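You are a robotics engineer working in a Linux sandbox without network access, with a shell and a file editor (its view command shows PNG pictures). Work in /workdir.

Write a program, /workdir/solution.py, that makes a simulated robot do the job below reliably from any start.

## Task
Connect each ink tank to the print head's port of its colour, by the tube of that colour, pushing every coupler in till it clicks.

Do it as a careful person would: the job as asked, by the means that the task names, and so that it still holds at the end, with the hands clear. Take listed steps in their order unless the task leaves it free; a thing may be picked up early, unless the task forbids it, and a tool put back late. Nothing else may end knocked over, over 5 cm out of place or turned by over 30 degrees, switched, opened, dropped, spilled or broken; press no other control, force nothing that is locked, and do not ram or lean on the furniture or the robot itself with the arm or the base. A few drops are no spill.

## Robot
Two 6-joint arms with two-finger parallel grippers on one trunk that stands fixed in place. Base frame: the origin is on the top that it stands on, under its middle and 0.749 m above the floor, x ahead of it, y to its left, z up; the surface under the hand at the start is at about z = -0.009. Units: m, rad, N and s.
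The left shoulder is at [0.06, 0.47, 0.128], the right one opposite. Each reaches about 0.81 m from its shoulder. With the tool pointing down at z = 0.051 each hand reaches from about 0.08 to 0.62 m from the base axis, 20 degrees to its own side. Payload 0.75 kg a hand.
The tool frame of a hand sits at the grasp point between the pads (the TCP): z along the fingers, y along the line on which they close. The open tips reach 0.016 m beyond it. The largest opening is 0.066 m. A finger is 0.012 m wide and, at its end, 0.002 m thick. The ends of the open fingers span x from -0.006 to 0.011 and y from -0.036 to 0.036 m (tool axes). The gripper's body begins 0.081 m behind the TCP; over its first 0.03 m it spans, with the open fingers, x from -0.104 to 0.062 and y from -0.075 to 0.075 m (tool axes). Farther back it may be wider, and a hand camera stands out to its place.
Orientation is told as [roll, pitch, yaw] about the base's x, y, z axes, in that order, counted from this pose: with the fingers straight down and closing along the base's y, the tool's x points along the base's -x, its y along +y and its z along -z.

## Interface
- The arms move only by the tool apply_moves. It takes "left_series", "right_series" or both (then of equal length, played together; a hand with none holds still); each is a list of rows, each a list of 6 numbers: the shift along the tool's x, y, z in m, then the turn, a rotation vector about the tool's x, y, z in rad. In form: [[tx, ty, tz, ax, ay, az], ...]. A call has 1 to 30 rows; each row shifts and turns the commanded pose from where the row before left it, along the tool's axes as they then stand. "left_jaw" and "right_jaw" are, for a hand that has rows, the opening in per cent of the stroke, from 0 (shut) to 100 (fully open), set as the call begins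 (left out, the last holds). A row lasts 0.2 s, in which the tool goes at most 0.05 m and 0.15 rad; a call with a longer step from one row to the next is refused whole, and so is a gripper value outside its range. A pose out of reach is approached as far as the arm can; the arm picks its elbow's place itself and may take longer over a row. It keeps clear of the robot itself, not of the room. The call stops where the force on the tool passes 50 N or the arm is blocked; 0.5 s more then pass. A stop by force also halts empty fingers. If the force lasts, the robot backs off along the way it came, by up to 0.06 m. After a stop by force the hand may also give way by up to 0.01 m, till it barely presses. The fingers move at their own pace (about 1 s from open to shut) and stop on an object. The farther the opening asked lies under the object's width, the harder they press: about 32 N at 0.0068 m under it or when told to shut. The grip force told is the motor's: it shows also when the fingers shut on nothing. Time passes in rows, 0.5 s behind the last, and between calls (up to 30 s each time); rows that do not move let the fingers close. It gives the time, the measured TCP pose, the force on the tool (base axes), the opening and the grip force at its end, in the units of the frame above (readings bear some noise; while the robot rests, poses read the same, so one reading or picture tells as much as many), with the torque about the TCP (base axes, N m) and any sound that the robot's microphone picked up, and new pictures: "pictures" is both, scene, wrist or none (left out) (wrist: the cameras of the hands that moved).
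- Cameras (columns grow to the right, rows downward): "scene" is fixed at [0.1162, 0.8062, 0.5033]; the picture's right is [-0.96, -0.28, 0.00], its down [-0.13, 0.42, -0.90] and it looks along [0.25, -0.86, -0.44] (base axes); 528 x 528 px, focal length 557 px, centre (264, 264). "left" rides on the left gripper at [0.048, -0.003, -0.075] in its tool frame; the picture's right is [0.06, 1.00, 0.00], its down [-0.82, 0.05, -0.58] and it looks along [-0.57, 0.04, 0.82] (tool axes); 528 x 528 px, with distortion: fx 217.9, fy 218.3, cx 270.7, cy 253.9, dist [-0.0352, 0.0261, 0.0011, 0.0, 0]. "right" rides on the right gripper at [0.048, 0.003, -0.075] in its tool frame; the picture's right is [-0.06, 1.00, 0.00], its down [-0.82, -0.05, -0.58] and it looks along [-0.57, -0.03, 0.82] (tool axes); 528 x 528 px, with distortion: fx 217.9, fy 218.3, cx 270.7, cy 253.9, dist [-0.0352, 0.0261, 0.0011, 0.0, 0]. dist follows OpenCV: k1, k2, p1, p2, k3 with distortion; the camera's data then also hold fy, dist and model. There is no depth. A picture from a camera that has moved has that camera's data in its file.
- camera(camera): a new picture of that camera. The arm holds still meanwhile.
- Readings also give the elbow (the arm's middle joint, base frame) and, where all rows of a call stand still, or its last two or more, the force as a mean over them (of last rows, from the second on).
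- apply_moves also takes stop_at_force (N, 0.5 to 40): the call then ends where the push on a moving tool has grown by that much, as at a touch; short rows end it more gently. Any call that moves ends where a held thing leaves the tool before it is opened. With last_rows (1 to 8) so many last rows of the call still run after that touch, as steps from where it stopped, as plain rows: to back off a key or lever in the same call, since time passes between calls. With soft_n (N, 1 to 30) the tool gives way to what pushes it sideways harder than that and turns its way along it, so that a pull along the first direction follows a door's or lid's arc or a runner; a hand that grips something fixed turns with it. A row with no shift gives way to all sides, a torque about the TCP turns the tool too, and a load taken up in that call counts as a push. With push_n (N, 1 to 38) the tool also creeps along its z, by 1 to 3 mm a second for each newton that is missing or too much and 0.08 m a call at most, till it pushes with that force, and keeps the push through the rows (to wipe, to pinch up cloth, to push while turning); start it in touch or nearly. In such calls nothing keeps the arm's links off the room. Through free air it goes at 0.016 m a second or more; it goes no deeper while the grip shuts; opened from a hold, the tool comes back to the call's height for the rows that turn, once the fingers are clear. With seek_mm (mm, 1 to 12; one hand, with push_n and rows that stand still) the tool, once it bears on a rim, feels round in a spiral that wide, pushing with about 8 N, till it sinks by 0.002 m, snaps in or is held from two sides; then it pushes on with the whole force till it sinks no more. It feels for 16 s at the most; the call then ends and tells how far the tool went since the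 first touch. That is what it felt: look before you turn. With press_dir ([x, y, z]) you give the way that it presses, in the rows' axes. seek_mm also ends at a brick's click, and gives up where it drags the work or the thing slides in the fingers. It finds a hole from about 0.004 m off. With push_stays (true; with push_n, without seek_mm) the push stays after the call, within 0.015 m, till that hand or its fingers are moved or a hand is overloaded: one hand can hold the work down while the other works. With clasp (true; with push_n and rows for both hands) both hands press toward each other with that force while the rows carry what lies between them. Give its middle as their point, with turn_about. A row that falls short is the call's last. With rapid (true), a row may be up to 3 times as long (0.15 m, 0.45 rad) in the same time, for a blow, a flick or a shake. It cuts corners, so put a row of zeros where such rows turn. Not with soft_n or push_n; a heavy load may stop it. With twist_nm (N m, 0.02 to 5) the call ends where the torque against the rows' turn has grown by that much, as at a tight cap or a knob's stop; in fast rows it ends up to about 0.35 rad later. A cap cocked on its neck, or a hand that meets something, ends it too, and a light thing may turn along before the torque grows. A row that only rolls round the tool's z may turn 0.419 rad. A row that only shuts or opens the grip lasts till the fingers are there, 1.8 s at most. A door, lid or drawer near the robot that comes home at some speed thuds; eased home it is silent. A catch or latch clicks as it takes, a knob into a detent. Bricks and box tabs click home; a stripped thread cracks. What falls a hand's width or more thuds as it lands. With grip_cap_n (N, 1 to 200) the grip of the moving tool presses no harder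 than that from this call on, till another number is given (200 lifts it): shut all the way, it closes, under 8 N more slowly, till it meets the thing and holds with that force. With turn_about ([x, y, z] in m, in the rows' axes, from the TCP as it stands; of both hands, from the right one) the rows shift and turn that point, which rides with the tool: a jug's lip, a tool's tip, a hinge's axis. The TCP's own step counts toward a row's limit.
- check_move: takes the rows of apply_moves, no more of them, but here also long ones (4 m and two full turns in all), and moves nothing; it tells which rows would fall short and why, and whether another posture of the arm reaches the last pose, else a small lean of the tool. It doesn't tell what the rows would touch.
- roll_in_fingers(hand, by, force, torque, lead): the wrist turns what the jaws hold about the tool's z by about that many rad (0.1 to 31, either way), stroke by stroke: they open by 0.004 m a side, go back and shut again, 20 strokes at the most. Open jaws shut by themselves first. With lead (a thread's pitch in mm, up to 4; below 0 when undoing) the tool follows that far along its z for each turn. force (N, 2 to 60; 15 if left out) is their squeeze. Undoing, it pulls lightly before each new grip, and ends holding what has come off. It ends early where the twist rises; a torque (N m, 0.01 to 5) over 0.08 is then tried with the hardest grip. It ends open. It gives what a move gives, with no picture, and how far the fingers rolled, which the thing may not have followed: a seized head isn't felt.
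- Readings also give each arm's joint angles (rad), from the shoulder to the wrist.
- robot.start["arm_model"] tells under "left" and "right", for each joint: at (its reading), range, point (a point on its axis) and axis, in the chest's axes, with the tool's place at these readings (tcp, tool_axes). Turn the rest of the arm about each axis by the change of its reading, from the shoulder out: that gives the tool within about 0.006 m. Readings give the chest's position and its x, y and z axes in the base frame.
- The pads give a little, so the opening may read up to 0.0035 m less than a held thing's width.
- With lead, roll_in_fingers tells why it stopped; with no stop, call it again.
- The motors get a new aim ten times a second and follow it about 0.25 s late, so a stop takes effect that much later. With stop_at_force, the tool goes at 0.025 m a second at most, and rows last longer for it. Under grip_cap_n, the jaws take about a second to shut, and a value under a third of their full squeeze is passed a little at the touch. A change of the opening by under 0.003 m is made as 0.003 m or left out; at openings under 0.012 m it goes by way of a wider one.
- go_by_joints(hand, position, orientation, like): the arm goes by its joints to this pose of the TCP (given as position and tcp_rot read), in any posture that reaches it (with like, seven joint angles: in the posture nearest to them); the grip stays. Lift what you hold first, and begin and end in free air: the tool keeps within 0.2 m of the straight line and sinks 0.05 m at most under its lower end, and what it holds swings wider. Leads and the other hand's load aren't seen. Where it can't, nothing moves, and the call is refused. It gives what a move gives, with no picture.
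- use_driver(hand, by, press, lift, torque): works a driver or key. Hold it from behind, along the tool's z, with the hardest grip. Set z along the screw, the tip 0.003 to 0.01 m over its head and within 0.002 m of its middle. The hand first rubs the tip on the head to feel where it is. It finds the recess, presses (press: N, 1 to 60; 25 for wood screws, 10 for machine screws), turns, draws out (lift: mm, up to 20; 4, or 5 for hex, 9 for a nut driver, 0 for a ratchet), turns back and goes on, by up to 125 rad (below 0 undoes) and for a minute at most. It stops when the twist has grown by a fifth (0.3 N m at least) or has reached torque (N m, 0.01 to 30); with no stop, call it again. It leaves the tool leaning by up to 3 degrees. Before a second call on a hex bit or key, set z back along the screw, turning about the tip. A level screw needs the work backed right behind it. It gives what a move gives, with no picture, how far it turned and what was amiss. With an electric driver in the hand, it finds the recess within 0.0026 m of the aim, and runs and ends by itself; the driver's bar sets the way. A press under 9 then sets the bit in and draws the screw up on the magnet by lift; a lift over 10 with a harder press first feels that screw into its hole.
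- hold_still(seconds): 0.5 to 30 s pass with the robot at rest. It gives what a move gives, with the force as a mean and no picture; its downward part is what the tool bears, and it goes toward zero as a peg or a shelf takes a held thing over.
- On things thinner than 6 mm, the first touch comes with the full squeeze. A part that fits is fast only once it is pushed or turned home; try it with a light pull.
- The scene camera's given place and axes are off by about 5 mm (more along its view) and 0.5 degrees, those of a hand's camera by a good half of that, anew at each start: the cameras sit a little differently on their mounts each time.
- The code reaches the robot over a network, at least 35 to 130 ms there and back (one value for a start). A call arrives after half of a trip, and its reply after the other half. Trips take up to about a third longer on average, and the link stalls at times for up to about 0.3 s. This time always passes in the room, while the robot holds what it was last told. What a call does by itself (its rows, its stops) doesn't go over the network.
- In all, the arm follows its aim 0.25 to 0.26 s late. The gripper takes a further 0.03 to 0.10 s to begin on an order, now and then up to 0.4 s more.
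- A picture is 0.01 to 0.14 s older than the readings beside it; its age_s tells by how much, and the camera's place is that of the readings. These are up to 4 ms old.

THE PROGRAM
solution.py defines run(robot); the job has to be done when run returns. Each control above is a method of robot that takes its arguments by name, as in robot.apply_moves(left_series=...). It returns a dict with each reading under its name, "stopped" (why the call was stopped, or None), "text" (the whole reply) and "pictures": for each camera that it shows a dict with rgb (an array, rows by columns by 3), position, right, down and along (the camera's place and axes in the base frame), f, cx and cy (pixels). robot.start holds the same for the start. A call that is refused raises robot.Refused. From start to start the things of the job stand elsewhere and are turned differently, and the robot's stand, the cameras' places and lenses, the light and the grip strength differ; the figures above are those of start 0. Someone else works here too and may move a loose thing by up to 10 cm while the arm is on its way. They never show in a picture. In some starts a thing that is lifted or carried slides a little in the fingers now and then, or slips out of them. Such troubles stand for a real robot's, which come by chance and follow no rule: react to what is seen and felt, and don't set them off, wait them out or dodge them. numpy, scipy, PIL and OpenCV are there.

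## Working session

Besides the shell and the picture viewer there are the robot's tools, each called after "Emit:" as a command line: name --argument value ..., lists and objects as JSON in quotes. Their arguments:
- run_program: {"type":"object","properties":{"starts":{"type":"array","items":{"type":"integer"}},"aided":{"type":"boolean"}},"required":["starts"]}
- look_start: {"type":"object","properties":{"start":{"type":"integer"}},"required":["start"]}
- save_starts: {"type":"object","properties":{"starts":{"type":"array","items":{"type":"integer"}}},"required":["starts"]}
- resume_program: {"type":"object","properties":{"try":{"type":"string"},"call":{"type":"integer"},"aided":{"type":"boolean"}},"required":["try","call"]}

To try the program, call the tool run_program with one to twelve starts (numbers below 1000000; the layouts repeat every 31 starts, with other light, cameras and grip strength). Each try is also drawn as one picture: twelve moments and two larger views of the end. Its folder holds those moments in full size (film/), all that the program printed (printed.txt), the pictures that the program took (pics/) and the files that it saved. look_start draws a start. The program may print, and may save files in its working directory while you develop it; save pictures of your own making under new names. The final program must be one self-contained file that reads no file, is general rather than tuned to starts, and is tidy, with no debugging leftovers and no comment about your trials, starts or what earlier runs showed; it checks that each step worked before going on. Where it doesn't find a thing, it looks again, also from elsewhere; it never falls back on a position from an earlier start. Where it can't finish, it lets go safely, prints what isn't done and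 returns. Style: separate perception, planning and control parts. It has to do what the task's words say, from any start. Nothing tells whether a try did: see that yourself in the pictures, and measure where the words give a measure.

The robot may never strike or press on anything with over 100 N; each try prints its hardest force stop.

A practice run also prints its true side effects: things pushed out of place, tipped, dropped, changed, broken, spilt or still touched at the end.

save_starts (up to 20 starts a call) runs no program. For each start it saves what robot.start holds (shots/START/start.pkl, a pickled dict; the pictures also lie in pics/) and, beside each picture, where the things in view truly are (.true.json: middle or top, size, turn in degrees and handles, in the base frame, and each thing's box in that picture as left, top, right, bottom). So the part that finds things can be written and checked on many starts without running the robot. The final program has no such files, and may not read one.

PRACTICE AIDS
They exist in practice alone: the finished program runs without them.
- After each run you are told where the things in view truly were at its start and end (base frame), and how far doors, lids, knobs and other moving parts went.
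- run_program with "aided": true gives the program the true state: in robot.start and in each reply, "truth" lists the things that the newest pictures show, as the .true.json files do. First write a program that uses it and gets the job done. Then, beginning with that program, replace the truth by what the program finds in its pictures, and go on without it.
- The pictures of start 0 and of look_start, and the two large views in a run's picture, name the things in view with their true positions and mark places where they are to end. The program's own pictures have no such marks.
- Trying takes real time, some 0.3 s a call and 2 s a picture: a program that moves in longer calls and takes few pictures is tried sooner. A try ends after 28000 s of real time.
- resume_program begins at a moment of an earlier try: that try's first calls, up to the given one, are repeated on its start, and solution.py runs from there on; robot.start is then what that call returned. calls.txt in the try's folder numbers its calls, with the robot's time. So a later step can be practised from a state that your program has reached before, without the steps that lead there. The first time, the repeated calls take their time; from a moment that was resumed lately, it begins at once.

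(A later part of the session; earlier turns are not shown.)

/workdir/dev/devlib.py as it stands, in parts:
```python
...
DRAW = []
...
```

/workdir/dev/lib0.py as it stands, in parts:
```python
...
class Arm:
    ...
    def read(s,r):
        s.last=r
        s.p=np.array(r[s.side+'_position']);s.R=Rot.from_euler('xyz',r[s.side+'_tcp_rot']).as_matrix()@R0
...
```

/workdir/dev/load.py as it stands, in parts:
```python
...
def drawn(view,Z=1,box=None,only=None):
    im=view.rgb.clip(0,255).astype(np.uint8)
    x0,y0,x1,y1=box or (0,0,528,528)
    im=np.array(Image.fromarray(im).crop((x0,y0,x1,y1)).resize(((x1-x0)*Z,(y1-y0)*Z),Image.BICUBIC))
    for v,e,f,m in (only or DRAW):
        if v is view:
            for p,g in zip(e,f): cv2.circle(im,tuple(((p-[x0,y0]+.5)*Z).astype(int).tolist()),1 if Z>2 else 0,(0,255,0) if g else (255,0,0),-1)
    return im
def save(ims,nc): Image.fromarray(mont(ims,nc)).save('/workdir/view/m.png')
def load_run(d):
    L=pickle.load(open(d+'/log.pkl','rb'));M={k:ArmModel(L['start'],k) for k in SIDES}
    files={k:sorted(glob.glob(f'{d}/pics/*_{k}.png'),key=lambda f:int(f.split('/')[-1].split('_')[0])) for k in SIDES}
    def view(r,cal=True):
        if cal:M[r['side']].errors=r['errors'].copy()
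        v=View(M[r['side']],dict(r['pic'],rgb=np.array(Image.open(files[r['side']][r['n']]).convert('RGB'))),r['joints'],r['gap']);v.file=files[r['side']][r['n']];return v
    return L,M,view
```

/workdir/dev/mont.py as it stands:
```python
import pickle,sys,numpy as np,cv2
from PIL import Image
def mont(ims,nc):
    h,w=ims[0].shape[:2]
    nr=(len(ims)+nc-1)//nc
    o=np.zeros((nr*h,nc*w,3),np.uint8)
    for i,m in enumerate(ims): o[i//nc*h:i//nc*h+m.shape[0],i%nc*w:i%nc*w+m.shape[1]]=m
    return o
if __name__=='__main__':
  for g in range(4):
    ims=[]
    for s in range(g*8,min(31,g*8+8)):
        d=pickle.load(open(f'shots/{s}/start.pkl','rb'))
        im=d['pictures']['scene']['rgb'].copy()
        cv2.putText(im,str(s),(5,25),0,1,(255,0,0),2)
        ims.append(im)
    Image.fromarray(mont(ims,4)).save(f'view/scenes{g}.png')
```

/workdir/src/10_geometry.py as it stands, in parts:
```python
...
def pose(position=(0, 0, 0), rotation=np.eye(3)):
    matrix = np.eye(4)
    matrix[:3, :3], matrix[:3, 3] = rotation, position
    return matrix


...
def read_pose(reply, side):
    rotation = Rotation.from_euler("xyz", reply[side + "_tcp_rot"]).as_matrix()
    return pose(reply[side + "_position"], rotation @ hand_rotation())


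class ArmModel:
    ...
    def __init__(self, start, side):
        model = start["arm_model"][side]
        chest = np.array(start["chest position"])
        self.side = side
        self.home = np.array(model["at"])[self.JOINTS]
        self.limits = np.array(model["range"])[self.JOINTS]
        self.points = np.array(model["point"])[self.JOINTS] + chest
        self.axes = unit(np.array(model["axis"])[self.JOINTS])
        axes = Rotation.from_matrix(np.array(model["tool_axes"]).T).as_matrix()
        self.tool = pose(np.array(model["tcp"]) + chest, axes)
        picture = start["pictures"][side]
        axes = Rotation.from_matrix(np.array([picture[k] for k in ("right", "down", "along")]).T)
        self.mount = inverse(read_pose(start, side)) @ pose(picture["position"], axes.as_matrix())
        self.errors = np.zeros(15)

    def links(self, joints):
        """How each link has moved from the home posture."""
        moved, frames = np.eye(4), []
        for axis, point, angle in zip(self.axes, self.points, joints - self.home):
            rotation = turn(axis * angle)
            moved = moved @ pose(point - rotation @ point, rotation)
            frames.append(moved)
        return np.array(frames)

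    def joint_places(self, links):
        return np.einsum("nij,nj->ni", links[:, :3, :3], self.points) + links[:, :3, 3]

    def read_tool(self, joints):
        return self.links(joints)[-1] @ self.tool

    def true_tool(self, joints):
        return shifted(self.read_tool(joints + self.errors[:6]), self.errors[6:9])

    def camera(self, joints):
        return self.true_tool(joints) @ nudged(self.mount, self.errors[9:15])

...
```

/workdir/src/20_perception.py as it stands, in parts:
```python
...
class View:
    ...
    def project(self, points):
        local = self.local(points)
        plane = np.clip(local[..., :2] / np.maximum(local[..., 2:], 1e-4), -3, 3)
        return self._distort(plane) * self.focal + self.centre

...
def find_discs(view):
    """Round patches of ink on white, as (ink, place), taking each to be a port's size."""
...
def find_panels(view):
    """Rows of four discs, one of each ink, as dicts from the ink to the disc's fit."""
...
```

```bash
cd /workdir && cat src/20_perception.py
```

```text
# ---------------------------------------------------------------- perception

def ramp(values, low, high):
    return np.clip((values - low) / (high - low), 0.0, 1.0)


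def sample(image, pixels):
    """Interpolated image values at (column, row) places; zero outside."""
    flat = np.clip(pixels, -9, 9999).reshape(-1, 2).astype(np.float32)
    grid = np.vstack([flat, np.zeros((-len(flat) % 512, 2), np.float32)]).reshape(-1, 512, 2)
    values = cv2.remap(image, grid, None, cv2.INTER_LINEAR)
    return values.ravel()[:len(flat)].reshape(pixels.shape[:-1])


class View:
    """A hand camera's picture, with the posture that it was taken in."""

    def __init__(self, model, picture, joints, gap):
        self.model, self.joints, self.gap = model, joints, gap
        self.rgb = cv2.GaussianBlur(picture["rgb"].astype(np.float32), (0, 0), 0.6)
        self.focal = np.array([picture["f"], picture.get("fy", picture["f"])])
        self.centre = np.array([picture["cx"], picture["cy"]])
        self.distortion = np.array(picture.get("dist", np.zeros(5)), float)
        self.maps = {}
        self.place()
        self.free = self._beside_fingers()
        self.table = self._table_colour()

    def place(self):
        """Takes the poses from the arm's present calibration."""
        self.tool = self.model.true_tool(self.joints)
        self.camera = self.model.camera(self.joints)

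    def _distort(self, plane):
        k1, k2, p1, p2, k3 = self.distortion
        x, y = plane[..., 0], plane[..., 1]
        r2 = x * x + y * y
        gain = 1 + r2 * (k1 + r2 * (k2 + r2 * k3))
        return np.stack([x * gain + 2 * p1 * x * y + p2 * (r2 + 2 * x * x),
                         y * gain + 2 * p2 * x * y + p1 * (r2 + 2 * y * y)], axis=-1)

    def local(self, points):
        return (points - self.camera[:3, 3]) @ self.camera[:3, :3]

    def project(self, points):
        local = self.local(points)
        plane = np.clip(local[..., :2] / np.maximum(local[..., 2:], 1e-4), -3, 3)
        return self._distort(plane) * self.focal + self.centre

    def rays(self, pixels):
        """Directions through pixels, of unit depth."""
        seen = (np.asarray(pixels, float) - self.centre) / self.focal
        plane = seen.copy()
        for _ in range(8):
            plane -= 0.8 * (self._distort(plane) - seen)
        return np.concatenate([plane, np.ones_like(plane[..., :1])], axis=-1) @ self.camera[:3, :3].T

    def on_level(self, pixels, height):
        """Where the pixels' rays meet a level plane, and at what depth."""
        rays = self.rays(pixels)
        depth = (height - self.camera[2, 3]) / np.minimum(rays[..., 2], -1e-3)
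        return self.camera[:3, 3] + rays * depth[..., None], depth

    def shows(self, points):
        return sample(self.free, self.project(points)) > 0.99

    def _beside_fingers(self):
        free = np.zeros(self.rgb.shape[:2], np.uint8)
        free[3:460, 3:-3] = 1
        for sign in (-1, 1):
            finger = np.array([[0.012, 0, 0.016], [0.001, 0, 0.014], [-0.009, 0, -0.057]])
            edge = self.project(carry(self.tool, finger + [0, sign * self.gap / 2, 0]))
            outward = 600 * np.sign(edge[2, 0] - edge[0, 0])
            rest = [edge[2] + [0, 300], edge[2] + [outward, 300], edge[0] + [outward, 25]]
            cv2.fillPoly(free, [np.vstack([edge, rest]).round().astype(np.int32)], 0)
        return free.astype(np.float32)

    def _table_colour(self):
        rows, columns = np.mgrid[10:190:6, 40:490:6]
        places, _ = self.on_level(np.stack([columns, rows], axis=-1), 0.0)
        bare = (np.abs(places[..., 0] - 0.25) < 0.2) & (np.abs(places[..., 1]) < 0.4)
        colours = self.rgb[rows, columns]
        return np.maximum(np.median(colours[bare] if bare.sum() > 100 else colours.reshape(-1, 3), axis=0), 10)

    def strength(self, ink):
        """A map that is linear in the picture and higher on the ink than around it."""
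        if ("strength", ink) not in self.maps:
            red, green, blue = cv2.split(self.rgb / (self.table.max() if ink == "cyan" else self.table))
            if ink == "cyan":
                strength = np.minimum(green, blue) - red
            elif ink == "magenta":
                strength = np.minimum(red, blue) - green
            elif ink == "yellow":
                strength = np.minimum(red, green) - blue
            else:
                strength = -(red + green) / 2
            self.maps["strength", ink] = strength
        return self.maps["strength", ink]

    def likeness(self, ink):
        """A map from 0 to 1 of how much each pixel looks like the ink."""
        if ("likeness", ink) not in self.maps:
            strength = self.strength(ink)
            if ink == "black":
                value = self.rgb.max(axis=2) / self.table.max()
                around = cv2.blur(cv2.dilate(np.minimum(value, 1.0), np.ones((41, 41))), (21, 21))
                likeness = ramp(value / np.maximum(around, 0.6), 0.72, 0.52)
                likeness *= ramp(np.ptp(self.rgb, axis=2) / self.table.max(), 0.25, 0.15)
            else:
                scale = self.table.max() if ink == "cyan" else self.table
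                likeness = ramp(strength / ((self.rgb / scale).max(axis=2) + 0.1), 0.1, 0.25)
            self.maps["likeness", ink] = likeness.astype(np.float32)
        return self.maps["likeness", ink]


def find_edges(strength, pixels, normals, reach):
    """Along each normal: how far off the map falls most steeply, and by how much."""
    offsets = np.arange(-reach - 1.5, reach + 1.51, 0.5)
    profiles = sample(strength, pixels[:, None] + offsets[None, :, None] * normals[:, None])
    falls = profiles[:, :-4] - profiles[:, 4:]
    places = offsets[2:-2]
    best = 1 + np.argmax((falls * (1 - 0.3 * (places / reach) ** 2))[:, 1:-1], axis=1)
    before, peak, after = (falls[np.arange(len(falls)), best + k] for k in (-1, 0, 1))
    between = np.clip((after - before) / np.maximum(2 * (2 * peak - before - after), 1e-6), -1, 1)
    return places[best] + 0.5 * between, peak


@dataclass
class Fit:
    """A shape's pose in a picture; `support` is the share of its outline that was found."""
    frame: np.ndarray
    support: float
    seen: int
    error: float


def fit_outline(view, strength, outline, guess, spread, reaches, least_fall, expected=None):
    """Moves a shape till its outline lies on the edges of a map.

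    `outline(frame)` gives points on the shape's visible rim and their outward
    directions. The pose is drawn toward `expected`, within `spread` on each axis.
    """
    expected = guess if expected is None else expected
    state = step_between(expected, guess)
    stiffness = np.diag(1 / np.square(spread))
    for reach in reaches:
        frame = nudged(expected, state)
        points, along, outward = outline(frame)
        if len(points) < 8:
            return Fit(frame, 0.0, len(points), np.inf)
        pixels = view.project(carry(frame, points))
        normals = unit(view.project(carry(frame, points + 1e-4 * along)) - pixels) @ [[0, 1], [-1, 0]]
        away = view.project(carry(frame, points + 1e-4 * outward)) - pixels
        normals *= np.sign(np.sum(normals * away, axis=1))[:, None]
        offsets, falls = find_edges(strength, pixels, normals, reach)
        trust = ramp(falls, least_fall, max(1.5 * least_fall, 0.5 * np.percentile(falls, 75)))
        edges = pixels + offsets[:, None] * normals

        def misses(trial):
            return np.sum((view.project(carry(nudged(expected, trial), points)) - edges) * normals, axis=1)

        slopes = np.array([(misses(state + 1e-6 * axis) + offsets) / 1e-6 for axis in np.eye(6)]).T
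        for tolerance in (reach, reach / 2, reach / 3, reach / 4):
            miss = misses(state)
            weights = trust / (1 + (miss / tolerance) ** 2) / 0.5 ** 2
            normal = slopes.T @ (slopes * weights[:, None]) + stiffness
            state = state - np.linalg.solve(normal, slopes.T @ (weights * miss) + stiffness @ state)
    miss = misses(state)
    found = (trust > 0.3) & (np.abs(miss) < 1.0)
    error = np.sqrt(np.mean(miss[found] ** 2)) if found.any() else np.inf
    DRAW.append((view, edges, found, miss))  # dev
    return Fit(nudged(expected, state), found.mean(), int(found.sum()), error)


def sight_passes(eye, points, centres, radius):
    """Whether the line of sight to each point comes within a radius of any centre."""
    sight = unit(points - eye)
    offsets = centres - eye
    distances2 = np.sum(offsets ** 2, axis=1) - (sight @ offsets.T) ** 2
    return (distances2 < np.square(radius)).any(axis=1)


def coupler_outline(view, frame, scale, held=False):
    """The rim of a coupler's body as the camera sees it, and the foot of its collar."""
    eye = carry(inverse(frame), view.camera[:3, 3]) / scale
    inner = BODY_HALF - BODY_ROUNDING
    rim = []
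    for axis, signs in itertools.product(range(3), itertools.product((-1, 1), repeat=2)):
        across = [k for k in range(3) if k != axis]
        to_eye = eye[across] - inner[across] * signs
        cosine = min(BODY_ROUNDING / np.linalg.norm(to_eye), 1.0)
        for way in (-1, 1):
            normal = cosine * unit(to_eye) + way * np.sqrt(1 - cosine ** 2) * unit(to_eye)[::-1] * [1, -1]
            if (normal * signs).min() >= 0:
                for place in np.linspace(-0.9, 0.9, 12 if axis == 0 else 8):
                    point, outward = np.zeros(3), np.zeros(3)
                    point[axis], point[across] = place * inner[axis], inner[across] * signs + BODY_ROUNDING * normal
                    outward[across] = normal
                    rim.append([point, np.eye(3)[axis], outward])
    rim = np.array(rim).reshape(-1, 3, 3)
    for way, length, radius in ((-1, 2 * COLLAR_LENGTH, COLLAR_RADIUS), (1, NOSE_LENGTH, NOSE_RADIUS)):
        centres = way * np.outer(BODY_HALF[0] + np.linspace(0.001, length, 8), [1, 0, 0])
        rim = rim[~sight_passes(eye, rim[:, 0], centres, radius + 0.0003)]
    if eye[0] < -BODY_HALF[0] - 0.5 * np.linalg.norm(eye[1:]):
        for angle in np.arctan2(eye[2], eye[1]) + np.linspace(-1.4, 1.4, 14):
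            spoke = np.array([0, np.cos(angle), np.sin(angle)])
            foot = [COLLAR_RADIUS * spoke - [BODY_HALF[0], 0, 0], [0, -spoke[2], spoke[1]], -spoke]
            rim = np.concatenate([rim, [foot]])
    if not held and len(rim):
        rim = rim[view.shows(carry(frame, scale * rim[:, 0] + 0.002 * rim[:, 2]))]
    return scale * rim[:, 0], rim[:, 1], rim[:, 2]


def fit_coupler(view, ink, guess, scale, spread, reaches=(5, 3, 2, 2), held=False, expected=None):
    return fit_outline(view, view.strength(ink), lambda frame: coupler_outline(view, frame, scale, held),
                       guess, spread, reaches, 0.04, expected)


def coupler_scores(view, ink, places, headings):
    """How well the picture fits a coupler at each place (rows) and heading (columns)."""
    likeness = view.likeness(ink) * view.free
    rotations = np.array([turn(UP * heading) for heading in headings])

    def inked(xs, ys, z):
        points = 0.001 * np.array([[[x, y, z] for y in ys] for x in xs])
        turned = np.einsum("hij,xyj->hxyi", rotations, points)
        return sample(likeness, view.project(places[:, None, None, None] + turned))

    body = inked((-10, 0, 10), (-5, 5), 6).mean(axis=(2, 3))
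    flanks = inked((-7, 7), (-17, 17), 0).mean(axis=(2, 3))
    collar = inked((-19,), (0,), 3).mean(axis=(2, 3))
    tube = inked((-28, -35), (-6, -3, 0, 3, 6), -1).max(axis=3).mean(axis=2)
    ahead = inked((34,), (-4, 0, 4), -1).max(axis=3).mean(axis=2)
    return body - 0.6 * flanks - 0.4 * collar + 0.4 * tube - 0.3 * ahead


def find_couplers(view, ink, height, scale, doubt, allowed):
    """Fits of the couplers of one ink that lie at about a height, give or take a doubt."""
    mask = (view.likeness(ink) * view.free > 0.5).astype(np.uint8)
    thickness = cv2.distanceTransform(cv2.morphologyEx(mask, cv2.MORPH_CLOSE, np.ones((3, 3))), cv2.DIST_L2, 5)
    rows, columns = np.nonzero(thickness >= 2)
    places, depth = view.on_level(np.stack([columns, rows], axis=-1), height)
    radius = thickness[rows, columns] * depth / view.focal[0]
    places = places[(radius > 0.005) & (radius < 0.016) & (depth > 0) & (depth < 0.45)]
    places = places[np.unique(np.round(places[:, :2] / 0.003), axis=0, return_index=True)[1]]
    places = places[allowed(places)][:4000]
    if not len(places):
        return []
    headings = np.arange(24) * 15 * DEG
    scores = coupler_scores(view, ink, places, headings)
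    best, fits = scores.max(axis=1), []
    for _ in range(5):
        index = best.argmax()
        if best[index] < 0.7:
            break
        guess = level_pose(places[index], headings[scores[index].argmax()])
        best[np.linalg.norm(places - places[index], axis=1) < 0.025] = 0
        fit = fit_coupler(view, ink, guess, scale, [0.02, 0.02, doubt, 4 * DEG, 3 * DEG, 20 * DEG])
        fit.score = scores[index].max()  # dev
        if fit.support > 0.6 and fit.seen >= 24 and abs(fit.frame[2, 3] - height) < 0.012 + 3 * doubt:
            fits.append(fit)
    return fits


def disc_strength(view, ink):
    """A map that is high on a port's disc and low on the white panel around it."""
    channel = {"cyan": 0, "magenta": 1, "yellow": 2, "black": 1}[ink]
    return -np.ascontiguousarray(view.rgb[..., channel]) / view.table.max()


def fit_disc(view, ink, guess, scale, spread, reaches=(4, 2, 2), held=None, expected=None):
    """Fits a port's disc, leaving out what the fingers and a held coupler hide."""
    angles = np.arange(72) * 5 * DEG
    spokes = np.stack([0 * angles, np.cos(angles), np.sin(angles)], axis=-1)

    def outline(frame):
        rim = carry(frame, (scale * DISC_RADIUS + 0.002) * spokes)
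        visible = view.shows(rim)
        if held is not None:
            centres = carry(view.tool @ held, np.outer([-0.008, 0, 0.008, 0.02, 0.026], [1, 0, 0]))
            visible &= ~sight_passes(view.camera[:3, 3], rim, centres, np.array([14, 14, 14, 5, 5]) * 0.001)
        return scale * DISC_RADIUS * spokes[visible], np.cross([1, 0, 0], spokes[visible]), spokes[visible]

    return fit_outline(view, disc_strength(view, ink), outline, guess, spread, reaches, 0.05, expected)


def ink_of(colour, white):
    """Which ink a colour is, judged against the white beside it."""
    hue, saturation, value = cv2.cvtColor(np.float32([[colour / white]]), cv2.COLOR_RGB2HSV)[0, 0]
    if saturation * value < 0.25:
        return "black" if value < 0.65 else None
    centres = {"cyan": 190, "magenta": 330, "yellow": 48}
    ink = min(centres, key=lambda name: abs(wrapped((hue - centres[name]) * DEG)))
    return ink if abs(wrapped((hue - centres[ink]) * DEG)) < 42 * DEG else None


def find_discs(view):
    """Round patches of ink on white, as (ink, place), taking each to be a port's size."""
    darkest = view.rgb.min(axis=2)
    angles = np.arange(24) * 15 * DEG
    found = []
    for threshold in np.geomspace(25, 200, 14):
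        contours, _ = cv2.findContours((darkest < threshold).astype(np.uint8), cv2.RETR_LIST, cv2.CHAIN_APPROX_NONE)
        for contour in contours:
            if not 25 < len(contour) < 400:
                continue
            centre, axes, slant = cv2.fitEllipse(contour)
            if not min(axes) > max(7, 0.35 * max(axes)):
                continue
            shape = turn(UP * slant * DEG)[:2, :2] * (np.array(axes) / 2)
            radii = np.linalg.norm((contour[:, 0] - centre) @ np.linalg.inv(shape).T, axis=1)
            if np.std(radii) * min(axes) / 2 > 0.35 + 0.01 * min(axes):
                continue
            ring = np.stack([np.cos(angles), np.sin(angles)], axis=-1) @ shape.T
            if sample(view.free, centre + 1.2 * ring).min() < 0.5:
                continue
            inside, outside = (np.array([np.median(sample(layer, centre + size * ring))
                                         for layer in cv2.split(view.rgb)]) for size in (0.6, 1.25))
            ink = ink_of(inside, np.maximum(outside, 1))
            if ink and outside.min() > 0.55 * outside.max():
                rays = unit(view.rays(centre + ring))
                width = np.linalg.norm(rays[:12] - rays[12:], axis=1).max()
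                found.append((ink, np.array(centre), unit(rays.mean(axis=0)) * 2 * DISC_RADIUS / width))
    discs = []
    while found:
        same = [np.linalg.norm(other[1] - found[0][1]) < 3 and other[0] == found[0][0] for other in found]
        offsets = [other[2] for other, alike in zip(found, same) if alike]
        discs.append((found[0][0], view.camera[:3, 3] + np.median(offsets, axis=0)))
        found = [other for other, alike in zip(found, same) if not alike]
    return discs


def find_panels(view):
    """Rows of four discs, one of each ink, as dicts from the ink to the disc's fit."""
    discs = [(ink, place) for ink, place in find_discs(view) if -0.03 < place[2] < 0.1 and place[0] < 0.7]
    panels = []
    for row in itertools.product(*([place for name, place in discs if name == ink] for ink in INKS)):
        row = np.array(row)
        if np.ptp(row, axis=0).max() > 0.16 or np.diff(np.sort(row[:, 1])).min() < 0.015:
            continue
        heading = 0.0
        for _ in range(2):
            spread = [0.03, 0.03, 0.03, 1e-4, 3 * DEG, 6 * DEG]
            fits = [fit_disc(view, ink, level_pose(place, heading), 1.0, spread) for ink, place in zip(INKS, row)]
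            row = np.array([fit.frame[:3, 3] for fit in fits])
            steps = np.diff(row[np.argsort(row[:, 1])], axis=0)
            heading = np.arctan2(-steps[:, 0].sum(), steps[:, 1].sum())
        even = np.abs(steps - steps.mean(axis=0)).max() < 0.012
        if even and abs(heading) < 40 * DEG and min(fit.support for fit in fits) > 0.7:
            panels.append(dict(zip(INKS, fits)))
    return panels
```

```bash
cd /workdir && cat src/40_planning.py src/50_control.py dev/devlib.py dev/load.py dev/build.py dev/m5.py
```

```text
# ------------------------------------------------------------------ planning

def in_range(model, joints, margin=0.11):
    low, high = model.limits.T
    return joints is not None and joints[2] > 0.4 and np.all((joints > low + margin) & (joints < high - margin))


def joint_path(model, joints, goals, pace):
    """Joint angles, row by row, along straight lines through true poses; None if out of reach."""
    path, start = [], model.true_tool(joints)
    for goal in goals:
        step = step_between(start, goal)
        count = int(np.ceil(max(np.linalg.norm(step[:3]) / pace, np.linalg.norm(step[3:]) / 0.13, 1)))
        for share in np.arange(1, count + 1) / count:
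            joints = model.joints_for(nudged(start, share * step), joints)
            if joints is None:
                return None
            path.append(joints)
        start = goal
    return path


# ------------------------------------------------------------------- control

FULL_GAP = 0.066
FRICTION_BAND = np.array([0.003, 0.019, 0.011, 0.006, 0.005, 0.004])


class Arm:
    """Moves one arm along true poses and keeps its latest readings.

    The joints are soft and stick, so the aim that the motors are given runs
    ahead of where they get to, by `lead`.
    """

    def __init__(self, robot, side):
        self.robot, self.side = robot, side
        self.model = ArmModel(robot.start, side)
        self._take(robot.start)
        self.aim = self.joints.copy()
        self.lead = np.zeros(6)

    def _take(self, reply):
        self.reply = reply
        self.joints = self.model.joints_in(reply)
        self.gap = reply[self.side + "_finger_gap"]
        self.force = np.array(reply[self.side + "_wrist_force"])

    @property
    def tool(self):
        return self.model.true_tool(self.joints)

    def look(self):
        picture = self.robot.camera(camera=self.side)["pictures"][self.side]
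        record_view(self, picture)  # dev
        return View(self.model, picture, self.joints, self.gap)

    def play(self, aims, gap=None, **options):
        """Gives the motors one aim for each row; tells whether all were played."""
        if gap is not None:
            options[self.side + "_jaw"] = float(np.clip(100 * gap / FULL_GAP, 0, 100))
        for first in range(0, len(aims), 30):
            part = list(aims[first:first + 30])
            frames = [self.model.read_tool(aim) for aim in [self.aim] + part]
            rows = [step_between(a, b).tolist() for a, b in zip(frames, frames[1:])]
            self._take(self.robot.apply_moves(**{self.side + "_series": rows}, **options))
            self.aim = part[-1]
            record_move(self)  # dev
            if self.reply["stopped"] or "out of reach" in self.reply["text"]:
                self.aim = self.joints.copy()
                return False
        return True

    def travel(self, *goals, pace=0.035, gap=None):
        """Goes through true poses in straight lines."""
        path = joint_path(self.model, self.aim - self.lead, goals, pace)
        if path is None:
            return False
        aims = [joints + self.lead * (1 - share) for joints, share in zip(path, np.linspace(0, 1, len(path) + 1)[1:])]
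        self.lead = np.zeros(6)
        return self.play(aims + aims[-1:], gap)
import pickle as _pk, time as _time, os as _os
np.set_printoptions(precision=1, suppress=True, linewidth=200)
DRAW = []
def log(*a):
    with open('log.txt', 'a') as f: print(*a, file=f)
def mm(x): return np.round(np.asarray(x) * 1000, 1)
def dg(x): return np.round(np.asarray(x) / DEG, 1)
def sd(s): return f'{mm(s[:3])} {dg(s[3:])}'
REC = []
TAG = ['']
_NV = {'left': 0, 'right': 0}
def tag(t): TAG[0] = t
def _truth(reply): return [t for t in reply.get('truth', []) if 'coupler' in t['name'] or 'tube' in t['name']]
def record_view(arm, picture):
    _NV[arm.side] += 1
    DRAW.clear()
    REC.append(dict(kind='view', tag=TAG[0], side=arm.side, n=_NV[arm.side], pic={k: v for k, v in picture.items() if k != 'rgb'}, joints=arm.joints, gap=arm.gap, errors=arm.model.errors.copy(), truth=_truth(arm.reply), t=arm.reply['t']))
def record_move(arm):
    import re
    r = arm.reply
    extra = [l for l in r['text'].split('\n') if not re.match(r'(t:|left_|right_|chest|(left|right) joints allow)', l)]
    if extra or r['stopped']: log('   !', r['t'], arm.side, TAG[0], r['stopped'], extra)
    REC.append(dict(kind='move', tag=TAG[0], side=arm.side, joints=arm.joints, aim=arm.aim, gap=arm.gap, force=arm.force, truth=_truth(r), t=r['t'], extra=extra))
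def dump(robot, **more):
    st = {k: v for k, v in robot.start.items() if k != 'pictures'}
    st['pictures'] = {c: {k: v for k, v in p.items() if k != 'rgb'} for c, p in robot.start['pictures'].items()}
    _pk.dump(dict(start=st, rec=REC, **more), open('log.pkl', 'wb'))
import glob,pickle,sys,time,json
sys.path.insert(0,'/workdir/dev')
from mont import mont
from PIL import Image
_fs=sorted(glob.glob('/workdir/src/*.py'))
for _f in _fs[:1]+['/workdir/dev/devlib.py']+_fs[1:]: exec(compile(open(_f).read(),_f,'exec'))
log=print
def drawn(view,Z=1,box=None,only=None):
    im=view.rgb.clip(0,255).astype(np.uint8)
    x0,y0,x1,y1=box or (0,0,528,528)
    im=np.array(Image.fromarray(im).crop((x0,y0,x1,y1)).resize(((x1-x0)*Z,(y1-y0)*Z),Image.BICUBIC))
    for v,e,f,m in (only or DRAW):
        if v is view:
            for p,g in zip(e,f): cv2.circle(im,tuple(((p-[x0,y0]+.5)*Z).astype(int).tolist()),1 if Z>2 else 0,(0,255,0) if g else (255,0,0),-1)
    return im
def save(ims,nc): Image.fromarray(mont(ims,nc)).save('/workdir/view/m.png')
def load_run(d):
    L=pickle.load(open(d+'/log.pkl','rb'));M={k:ArmModel(L['start'],k) for k in SIDES}
    files={k:sorted(glob.glob(f'{d}/pics/*_{k}.png'),key=lambda f:int(f.split('/')[-1].split('_')[0])) for k in SIDES}
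    def view(r,cal=True):
        if cal:M[r['side']].errors=r['errors'].copy()
        v=View(M[r['side']],dict(r['pic'],rgb=np.array(Image.open(files[r['side']][r['n']]).convert('RGB'))),r['joints'],r['gap']);v.file=files[r['side']][r['n']];return v
    return L,M,view
import sys,glob
fs=sorted(glob.glob('/workdir/src/*.py'))
if sys.argv[1:]==['final']:
    out=''.join(l for f in fs for l in open(f) if not l.rstrip().endswith('# dev'))
else:
    out=''.join(open(f).read() for f in fs[:1]+['/workdir/dev/devlib.py']+fs[1:]+sys.argv[1:])
compile(out,'solution.py','exec');open('/workdir/solution.py','w').write(out);print(len(out.splitlines()),'lines')
def run(robot):
    arms={s:Arm(robot,s) for s in SIDES}
    def P(s,x,y,z,h,t):return pose([x,SIDES[s]*y,z],hand_rotation(SIDES[s]*h*DEG,t*DEG))
    def go(A,g):
        path=joint_path(A.model,A.aim,[g],.03)
        if path is None or not all(in_range(A.model,q) for q in path):log('unreach',A.side,TAG[0],g[:3,3],path and path[-1]);return
        A.travel(g);return A.look()
    try:
      arms['right'].travel(P('right',.3,.45,.25,0,0))
      for s,A in arms.items():
        tag('first');v=go(A,P(s,.18,.23,.19,0 if s=='left' else -20,45))
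        pans=find_panels(v);cs=[np.mean([f.frame[:3,3] for f in p.values()],axis=0) for p in pans];log(s,mm(cs))
        c=max(cs,key=lambda c:SIDES[s]*c[1]) if cs else np.array([.44,.2 if s=='left' else -.07,.035])
        c[2]=.035
        for h,t,back,up in ((0,50,.15,.08),(-35,50,.16,.07),(0,20,.12,.09),(-25,20,.15,.12)):
            tag('panel');hh=SIDES[s]*h*DEG
            go(A,pose(c+turn(UP*hh)@[-back,0,up],hand_rotation(hh,t*DEG)))
        for a in ((.29,.1,.17,-40,5),(.28,.2,.19,70,-10),(.32,.4,.17,120,10),(.3,.42,.19,60,15),(.33,.27,.2,0,0)):
            tag('table');go(A,P(s,*a))
        A.travel(P(s,.3,.45,.25,0,0))
    finally: dump(robot)
```

```bash
cd /workdir && ls runs/007_start0 runs/007_start0/pics && cat runs/007_start0/log.txt && cat dev/m.py dev/crop.py dev/m4.py dev/truth.py && python dev/m.py 3 runs/007_start0/pics/00[1-6]_left.png
```

```text
runs/007_start0:
calls.txt
film
film.png
log.pkl
log.txt
pics
printed.txt
solution.py

runs/007_start0/pics:
000_left.json
000_left.png
000_right.json
000_right.png
000_scene.json
000_scene.png
004_left.json
004_left.png
006_left.json
006_left.png
008_left.json
008_left.png
011_left.json
011_left.png
013_left.json
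013_left.png
015_left.json
015_left.png
018_left.json
018_left.png
020_left.json
020_left.png
023_left.json
023_left.png
025_left.json
025_left.png
029_right.json
029_right.png
031_right.json
031_right.png
033_right.json
033_right.png
036_right.json
036_right.png
038_right.json
038_right.png
040_right.json
040_right.png
043_right.json
043_right.png
045_right.json
045_right.png
048_right.json
048_right.png
050_right.json
050_right.png
left [[421.7 254.3  75.6]]
   ! 9.3 left panel None ["left hand out of reach, approached as far as the arm can: row 5 (row 5: the arm can't take that pose from this posture; short by 0.017 m and 0.105 rad)"]
right [[396.6 -96.1  57.1]]
import sys,numpy as np,cv2,os
from PIL import Image
sys.path.insert(0,'/workdir/dev')
from mont import mont
nc=int(sys.argv[1]);ims=[]
for f in sys.argv[2:]:
    im=np.array(Image.open(f).convert('RGB'))
    cv2.putText(im,os.path.basename(f)[:-4],(5,20),0,.6,(255,0,0),2);ims.append(im)
Image.fromarray(mont(ims,nc)).save('/workdir/view/m.png')
import sys,numpy as np,cv2,os
from PIL import Image
sys.path.insert(0,'/workdir/dev')
from mont import mont
# usage: nc outsize file:cx,cy,half ...
nc=int(sys.argv[1]);S=int(sys.argv[2]);ims=[]
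for a in sys.argv[3:]:
    f,c=a.split(':');cx,cy,h=map(int,c.split(','))
    im=np.array(Image.open(f).convert('RGB').crop((cx-h,cy-h,cx+h,cy+h)).resize((S,S),Image.BICUBIC))
    cv2.putText(im,os.path.basename(f)[:-4],(5,15),0,.45,(255,0,0),1);ims.append(im)
Image.fromarray(mont(ims,nc)).save('/workdir/view/m.png')
def run(robot):
    d=np.radians
    A=Arm(robot,'left');K=Kin(robot.start,'left')
    B=Arm(robot,'right');B.go([0.33,-0.05,0.09],ori(d(80),d(55)))
    off=d([-.2,-.9,0,1,-1.8,-.2]);Rw=Rot.from_rotvec(d([0,-.2,.7])).as_matrix();tw=np.array([-7.9,1.4,-4])/1000
    def go(p,R,**kw):
        q=K.ik(np.array(p)-tw,Rw.T@R,np.array(A.last['left_joint angles'])[K.J]);p,R,_=K.fk(q-off);return A.go(p,R,**kw)
    def tr(n):log([ (t['centre'],t['tilt']) for t in A.last['truth'] if t['name']==n+' coupler'],[t['corners'] for t in A.last['truth'] if t['name']==n+' ink tube'])
    for n,c,yaw,tilt in (('black',[0.271,0.253,-0.001],48,20),('yellow',[0.365,0.295,-0.001],113,12)):
        R=ori(d(yaw),d(tilt));p=np.array(c)-R@[0.002,0,0.008]
        go(p+[0,0,.05],R,jaw=50,pictures='wrist')
        go(p-[0,0,.003],R,pictures='wrist',step=.01)
        A.go(A.cp,jaw=0,pictures='wrist');tr(n)
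        go(p+[0,0,.05],R,pictures='wrist');tr(n)
        R=ori(0,d(tilt))
        go([.38,.2,.04],R,pictures='wrist');tr(n)
        go([.42,.2,.04],R,pictures='both');tr(n);LOG.append(('side',robot.camera(camera='right')))
        go([.33,.2+(n=='black')*-.05,.015],R)
        A.go(A.cp,jaw=50);A.go(A.cp+[0,0,.08],pictures='both');tr(n)
    pickle.dump((robot.start,LOG),open('log.pkl','wb'))
import json,pickle,numpy as np
def truth(s):
    out={}
    for c in ['scene','left','right']:
        for t in json.load(open(f'/workdir/shots/{s}/pics/000_{c}.true.json'))['things']:
            out[(t['name'],tuple(t['centre']))]=t
    return list(out.values())
if __name__=='__main__':
  names=set()
  for s in range(31):
    T=truth(s)
    d=pickle.load(open(f'shots/{s}/start.pkl','rb'))
    cs=sorted([t for t in T if 'coupler' in t['name']],key=lambda t:(t['name'],-t['centre'][1]))
    names|={t['name'] for t in T}
    print(s,cs[0]['size'],cs[0]['foot_top_z'][0],' '.join('%s(%d,%d,%d)'%(t['name'][0],t['centre'][0]*1000,t['centre'][1]*1000,t['yaw']) for t in cs))
  print(names)
```

View /workdir/start0/pics/000_scene.png

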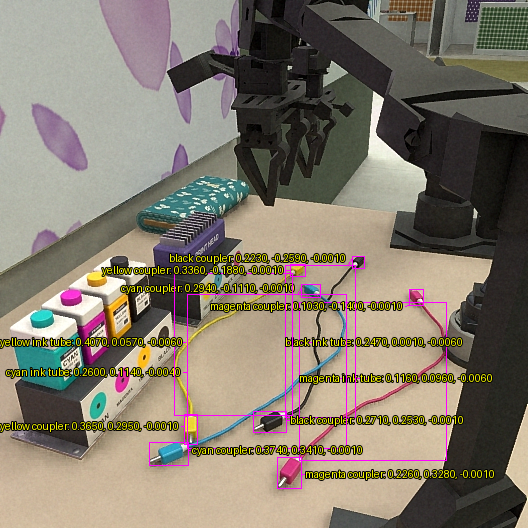

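```bash
cd /workdir && python dev/m.py 3 runs/007_start0/pics/{004,006,011}_left.png runs/007_start0/pics/{029,031,036}_right.png
```

```text
(no output)
```

View /workdir/view/m.png

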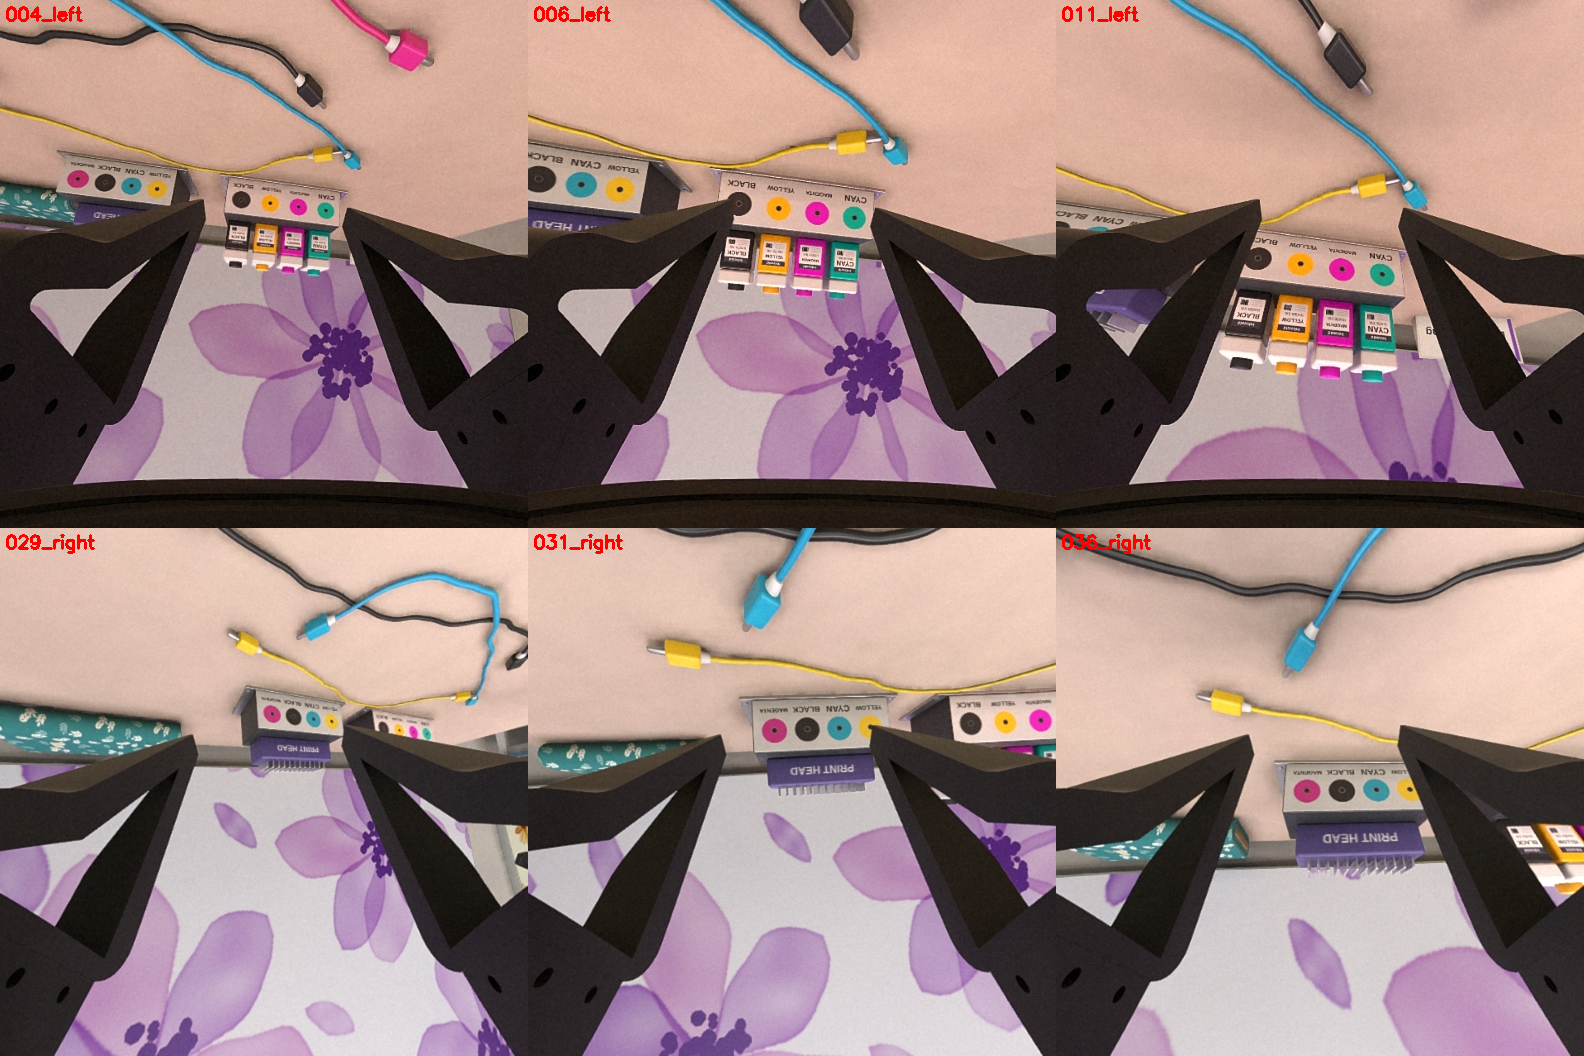

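```bash
cd /workdir && python - <<'EOF'
import re
p='src/10_geometry.py';s=open(p).read()
old=s[s.index("    def links(self, joints):"):s.index("    def camera(self, joints):")]
new='''    def links(self, joints):
        """How each link has moved from the home posture, for one posture or many."""
        angles = (joints - self.home).T[..., None, None]
        moves = [np.eye(4) + np.sin(angle) * twist + (1 - np.cos(angle)) * squared
                 for angle, twist, squared in zip(angles, self.twists, self.twists @ self.twists)]
        return np.array(list(itertools.accumulate(moves, np.matmul)))

    def joint_places(self, links):
        return np.einsum("nij,nj->ni", links[:, :3, :3], self.points) + links[:, :3, 3]

    def read_tool(self, joints):
        return self.links(joints)[-1] @ self.tool

    def true_tool(self, joints):
        return pose(self.errors[6:9]) @ self.read_tool(joints + self.errors[:6])

'''
s=s.replace(old,new)
s=s.replace('''        axes = Rotation.from_matrix(np.array(model["tool_axes"]).T).as_matrix()
''','''        self.twists = np.zeros((6, 4, 4))
        self.twists[:, :3, :3] = np.cross(np.eye(3), self.axes[:, None])
        self.twists[:, :3, 3] = np.cross(self.points, self.axes)
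        axes = Rotation.from_matrix(np.array(model["tool_axes"]).T).as_matrix()
''')
open(p,'w').write(s)
EOF
cat > dev/t2.py <<'EOF'
exec(open('/workdir/dev/load.py').read())
for s in (0,5,9,14,18,22,24,26):
    L,M,view=load_run(f'runs/007_start{s}')
    out=[];t0=time.time()
    for r in L['rec']:
        if r['kind']=='view':
            v=view(r);d=find_discs(v);p=find_panels(v)
            out.append(f"{r['side'][0]}{r['tag'][0]}:{len(d)}/{len(p)}")
    print(s,' '.join(out),round(time.time()-t0,1))
m=M['left'];print(np.abs(m.read_tool(np.array(L['start']['left_joint angles'])[m.JOINTS])-read_pose(L['start'],'left')).max())
print(m.limits,m.points,m.axes,m.home)
EOF
python dev/t2.py
```

```text
0 lf:8/1 lp:6/0 lp:4/0 lp:6/0 lp:10/0 lt:5/1 lt:0/0 lt:1/0 lt:1/0 lt:7/0 rf:7/1 rp:4/0 rp:5/1 rp:5/0 rp:5/1 rt:8/0 rt:3/0 rt:0/0 rt:2/0 rt:0/0 3.2
5 lf:11/2 lp:11/2 lp:5/1 lp:9/0 lp:8/1 lt:6/0 lt:1/0 lt:1/0 lt:1/0 lt:4/0 rf:6/0 rp:5/1 rp:2/0 rp:4/1 rp:3/0 rt:6/1 rt:1/0 rt:0/0 rt:0/0 rt:0/0 2.6
9 lf:10/2 lp:7/1 lp:4/0 lp:8/0 lp:8/1 lt:6/1 lt:3/0 lt:0/0 lt:0/0 lt:3/0 rf:5/1 rp:7/0 rp:5/1 rp:7/1 rp:7/1 rt:9/1 rt:1/0 rt:1/0 rt:1/0 rt:3/0 3.8
14 lf:11/2 lp:7/1 lp:5/1 lp:6/1 lp:8/0 lt:6/0 lt:1/0 lt:0/0 lt:0/0 lt:4/0 rf:10/1 rp:6/0 rp:5/1 rp:4/0 rp:4/1 rt:5/0 rt:2/0 rt:2/0 rt:0/0 rt:3/0 3.1
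18 lf:13/2 lp:5/0 lp:3/0 lp:10/1 lp:7/0 lt:5/1 lt:3/0 lt:1/0 lt:3/0 lt:9/0 rf:3/0 rp:5/0 rp:3/0 rp:5/0 rp:5/0 rt:10/1 rt:1/0 rt:0/0 rt:0/0 rt:1/0 2.5
22 lf:10/1 lp:7/0 lp:3/0 lp:8/0 lp:9/1 lt:6/0 lt:2/0 lt:1/0 lt:1/0 lt:5/0 rf:8/0 rp:4/0 rp:5/0 rp:2/0 rp:5/0 rt:4/0 rt:3/0 rt:0/0 rt:1/0 rt:3/0 3.4
24 lf:10/2 lp:8/1 lp:3/0 lp:6/0 lp:8/1 lt:6/1 lt:1/0 lt:1/0 lt:0/0 lt:4/0 rf:6/0 rp:4/0 rp:3/0 rp:4/0 rp:6/0 rt:11/0 rt:2/0 rt:1/0 rt:1/0 rt:1/0 2.7
26 lf:6/1 lp:5/0 lp:5/1 lp:10/0 lp:9/1 lt:4/1 lt:2/0 lt:0/0 lt:0/0 lt:1/0 rf:11/2 rp:5/0 rp:5/1 rp:9/1 rp:6/1 rt:8/0 rt:3/0 rt:0/0 rt:1/0 rt:2/0 2.7
0.0010717411331688678
[[-3.1  3.1]
 [-1.8  1.2]
 [ 0.   3.1]
 [-3.1  3.1]
 [-1.8  2.2]
 [-3.1  3.1]] [[0.1 0.5 0.1]
 [0.1 0.5 0.1]
 [0.1 0.5 0.4]
 [0.3 0.5 0.5]
 [0.4 0.5 0.5]
 [0.4 0.5 0.4]] [[ 0.   0.  -1. ]
 [ 0.   1.   0. ]
 [ 0.   1.   0. ]
 [-1.   0.  -0.2]
 [ 0.   1.   0. ]
 [ 0.  -0.   1. ]] [ 0.  -0.1  1.4 -0.   1.8  0. ]
```

```bash
cd /workdir && cat > dev/t2.py <<'EOF'
exec(open('/workdir/dev/load.py').read())
ims=[]
for s,n in ((5,1),(18,1),(22,1),(24,1),(22,3),(24,5)):
    L,M,view=load_run(f'runs/007_start{s}')
    r=[r for r in L['rec'] if r['kind']=='view' and r['side']=='right' and r['n']==n][0]
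    v=view(r);d=find_discs(v);DRAW.clear();p=find_panels(v)
    im=drawn(v,2,(64,100,464,300))
    for ink,pl in d:
        q=((v.project(pl)-[64,100])*2).astype(int);cv2.putText(im,ink[0]+'%d'%(pl[2]*1000),(int(q[0])-5,int(q[1])-22),0,.45,(255,0,0),1)
    ims.append(im)
save(ims,2)
EOF
python dev/t2.py
```

```text
(no output)
```

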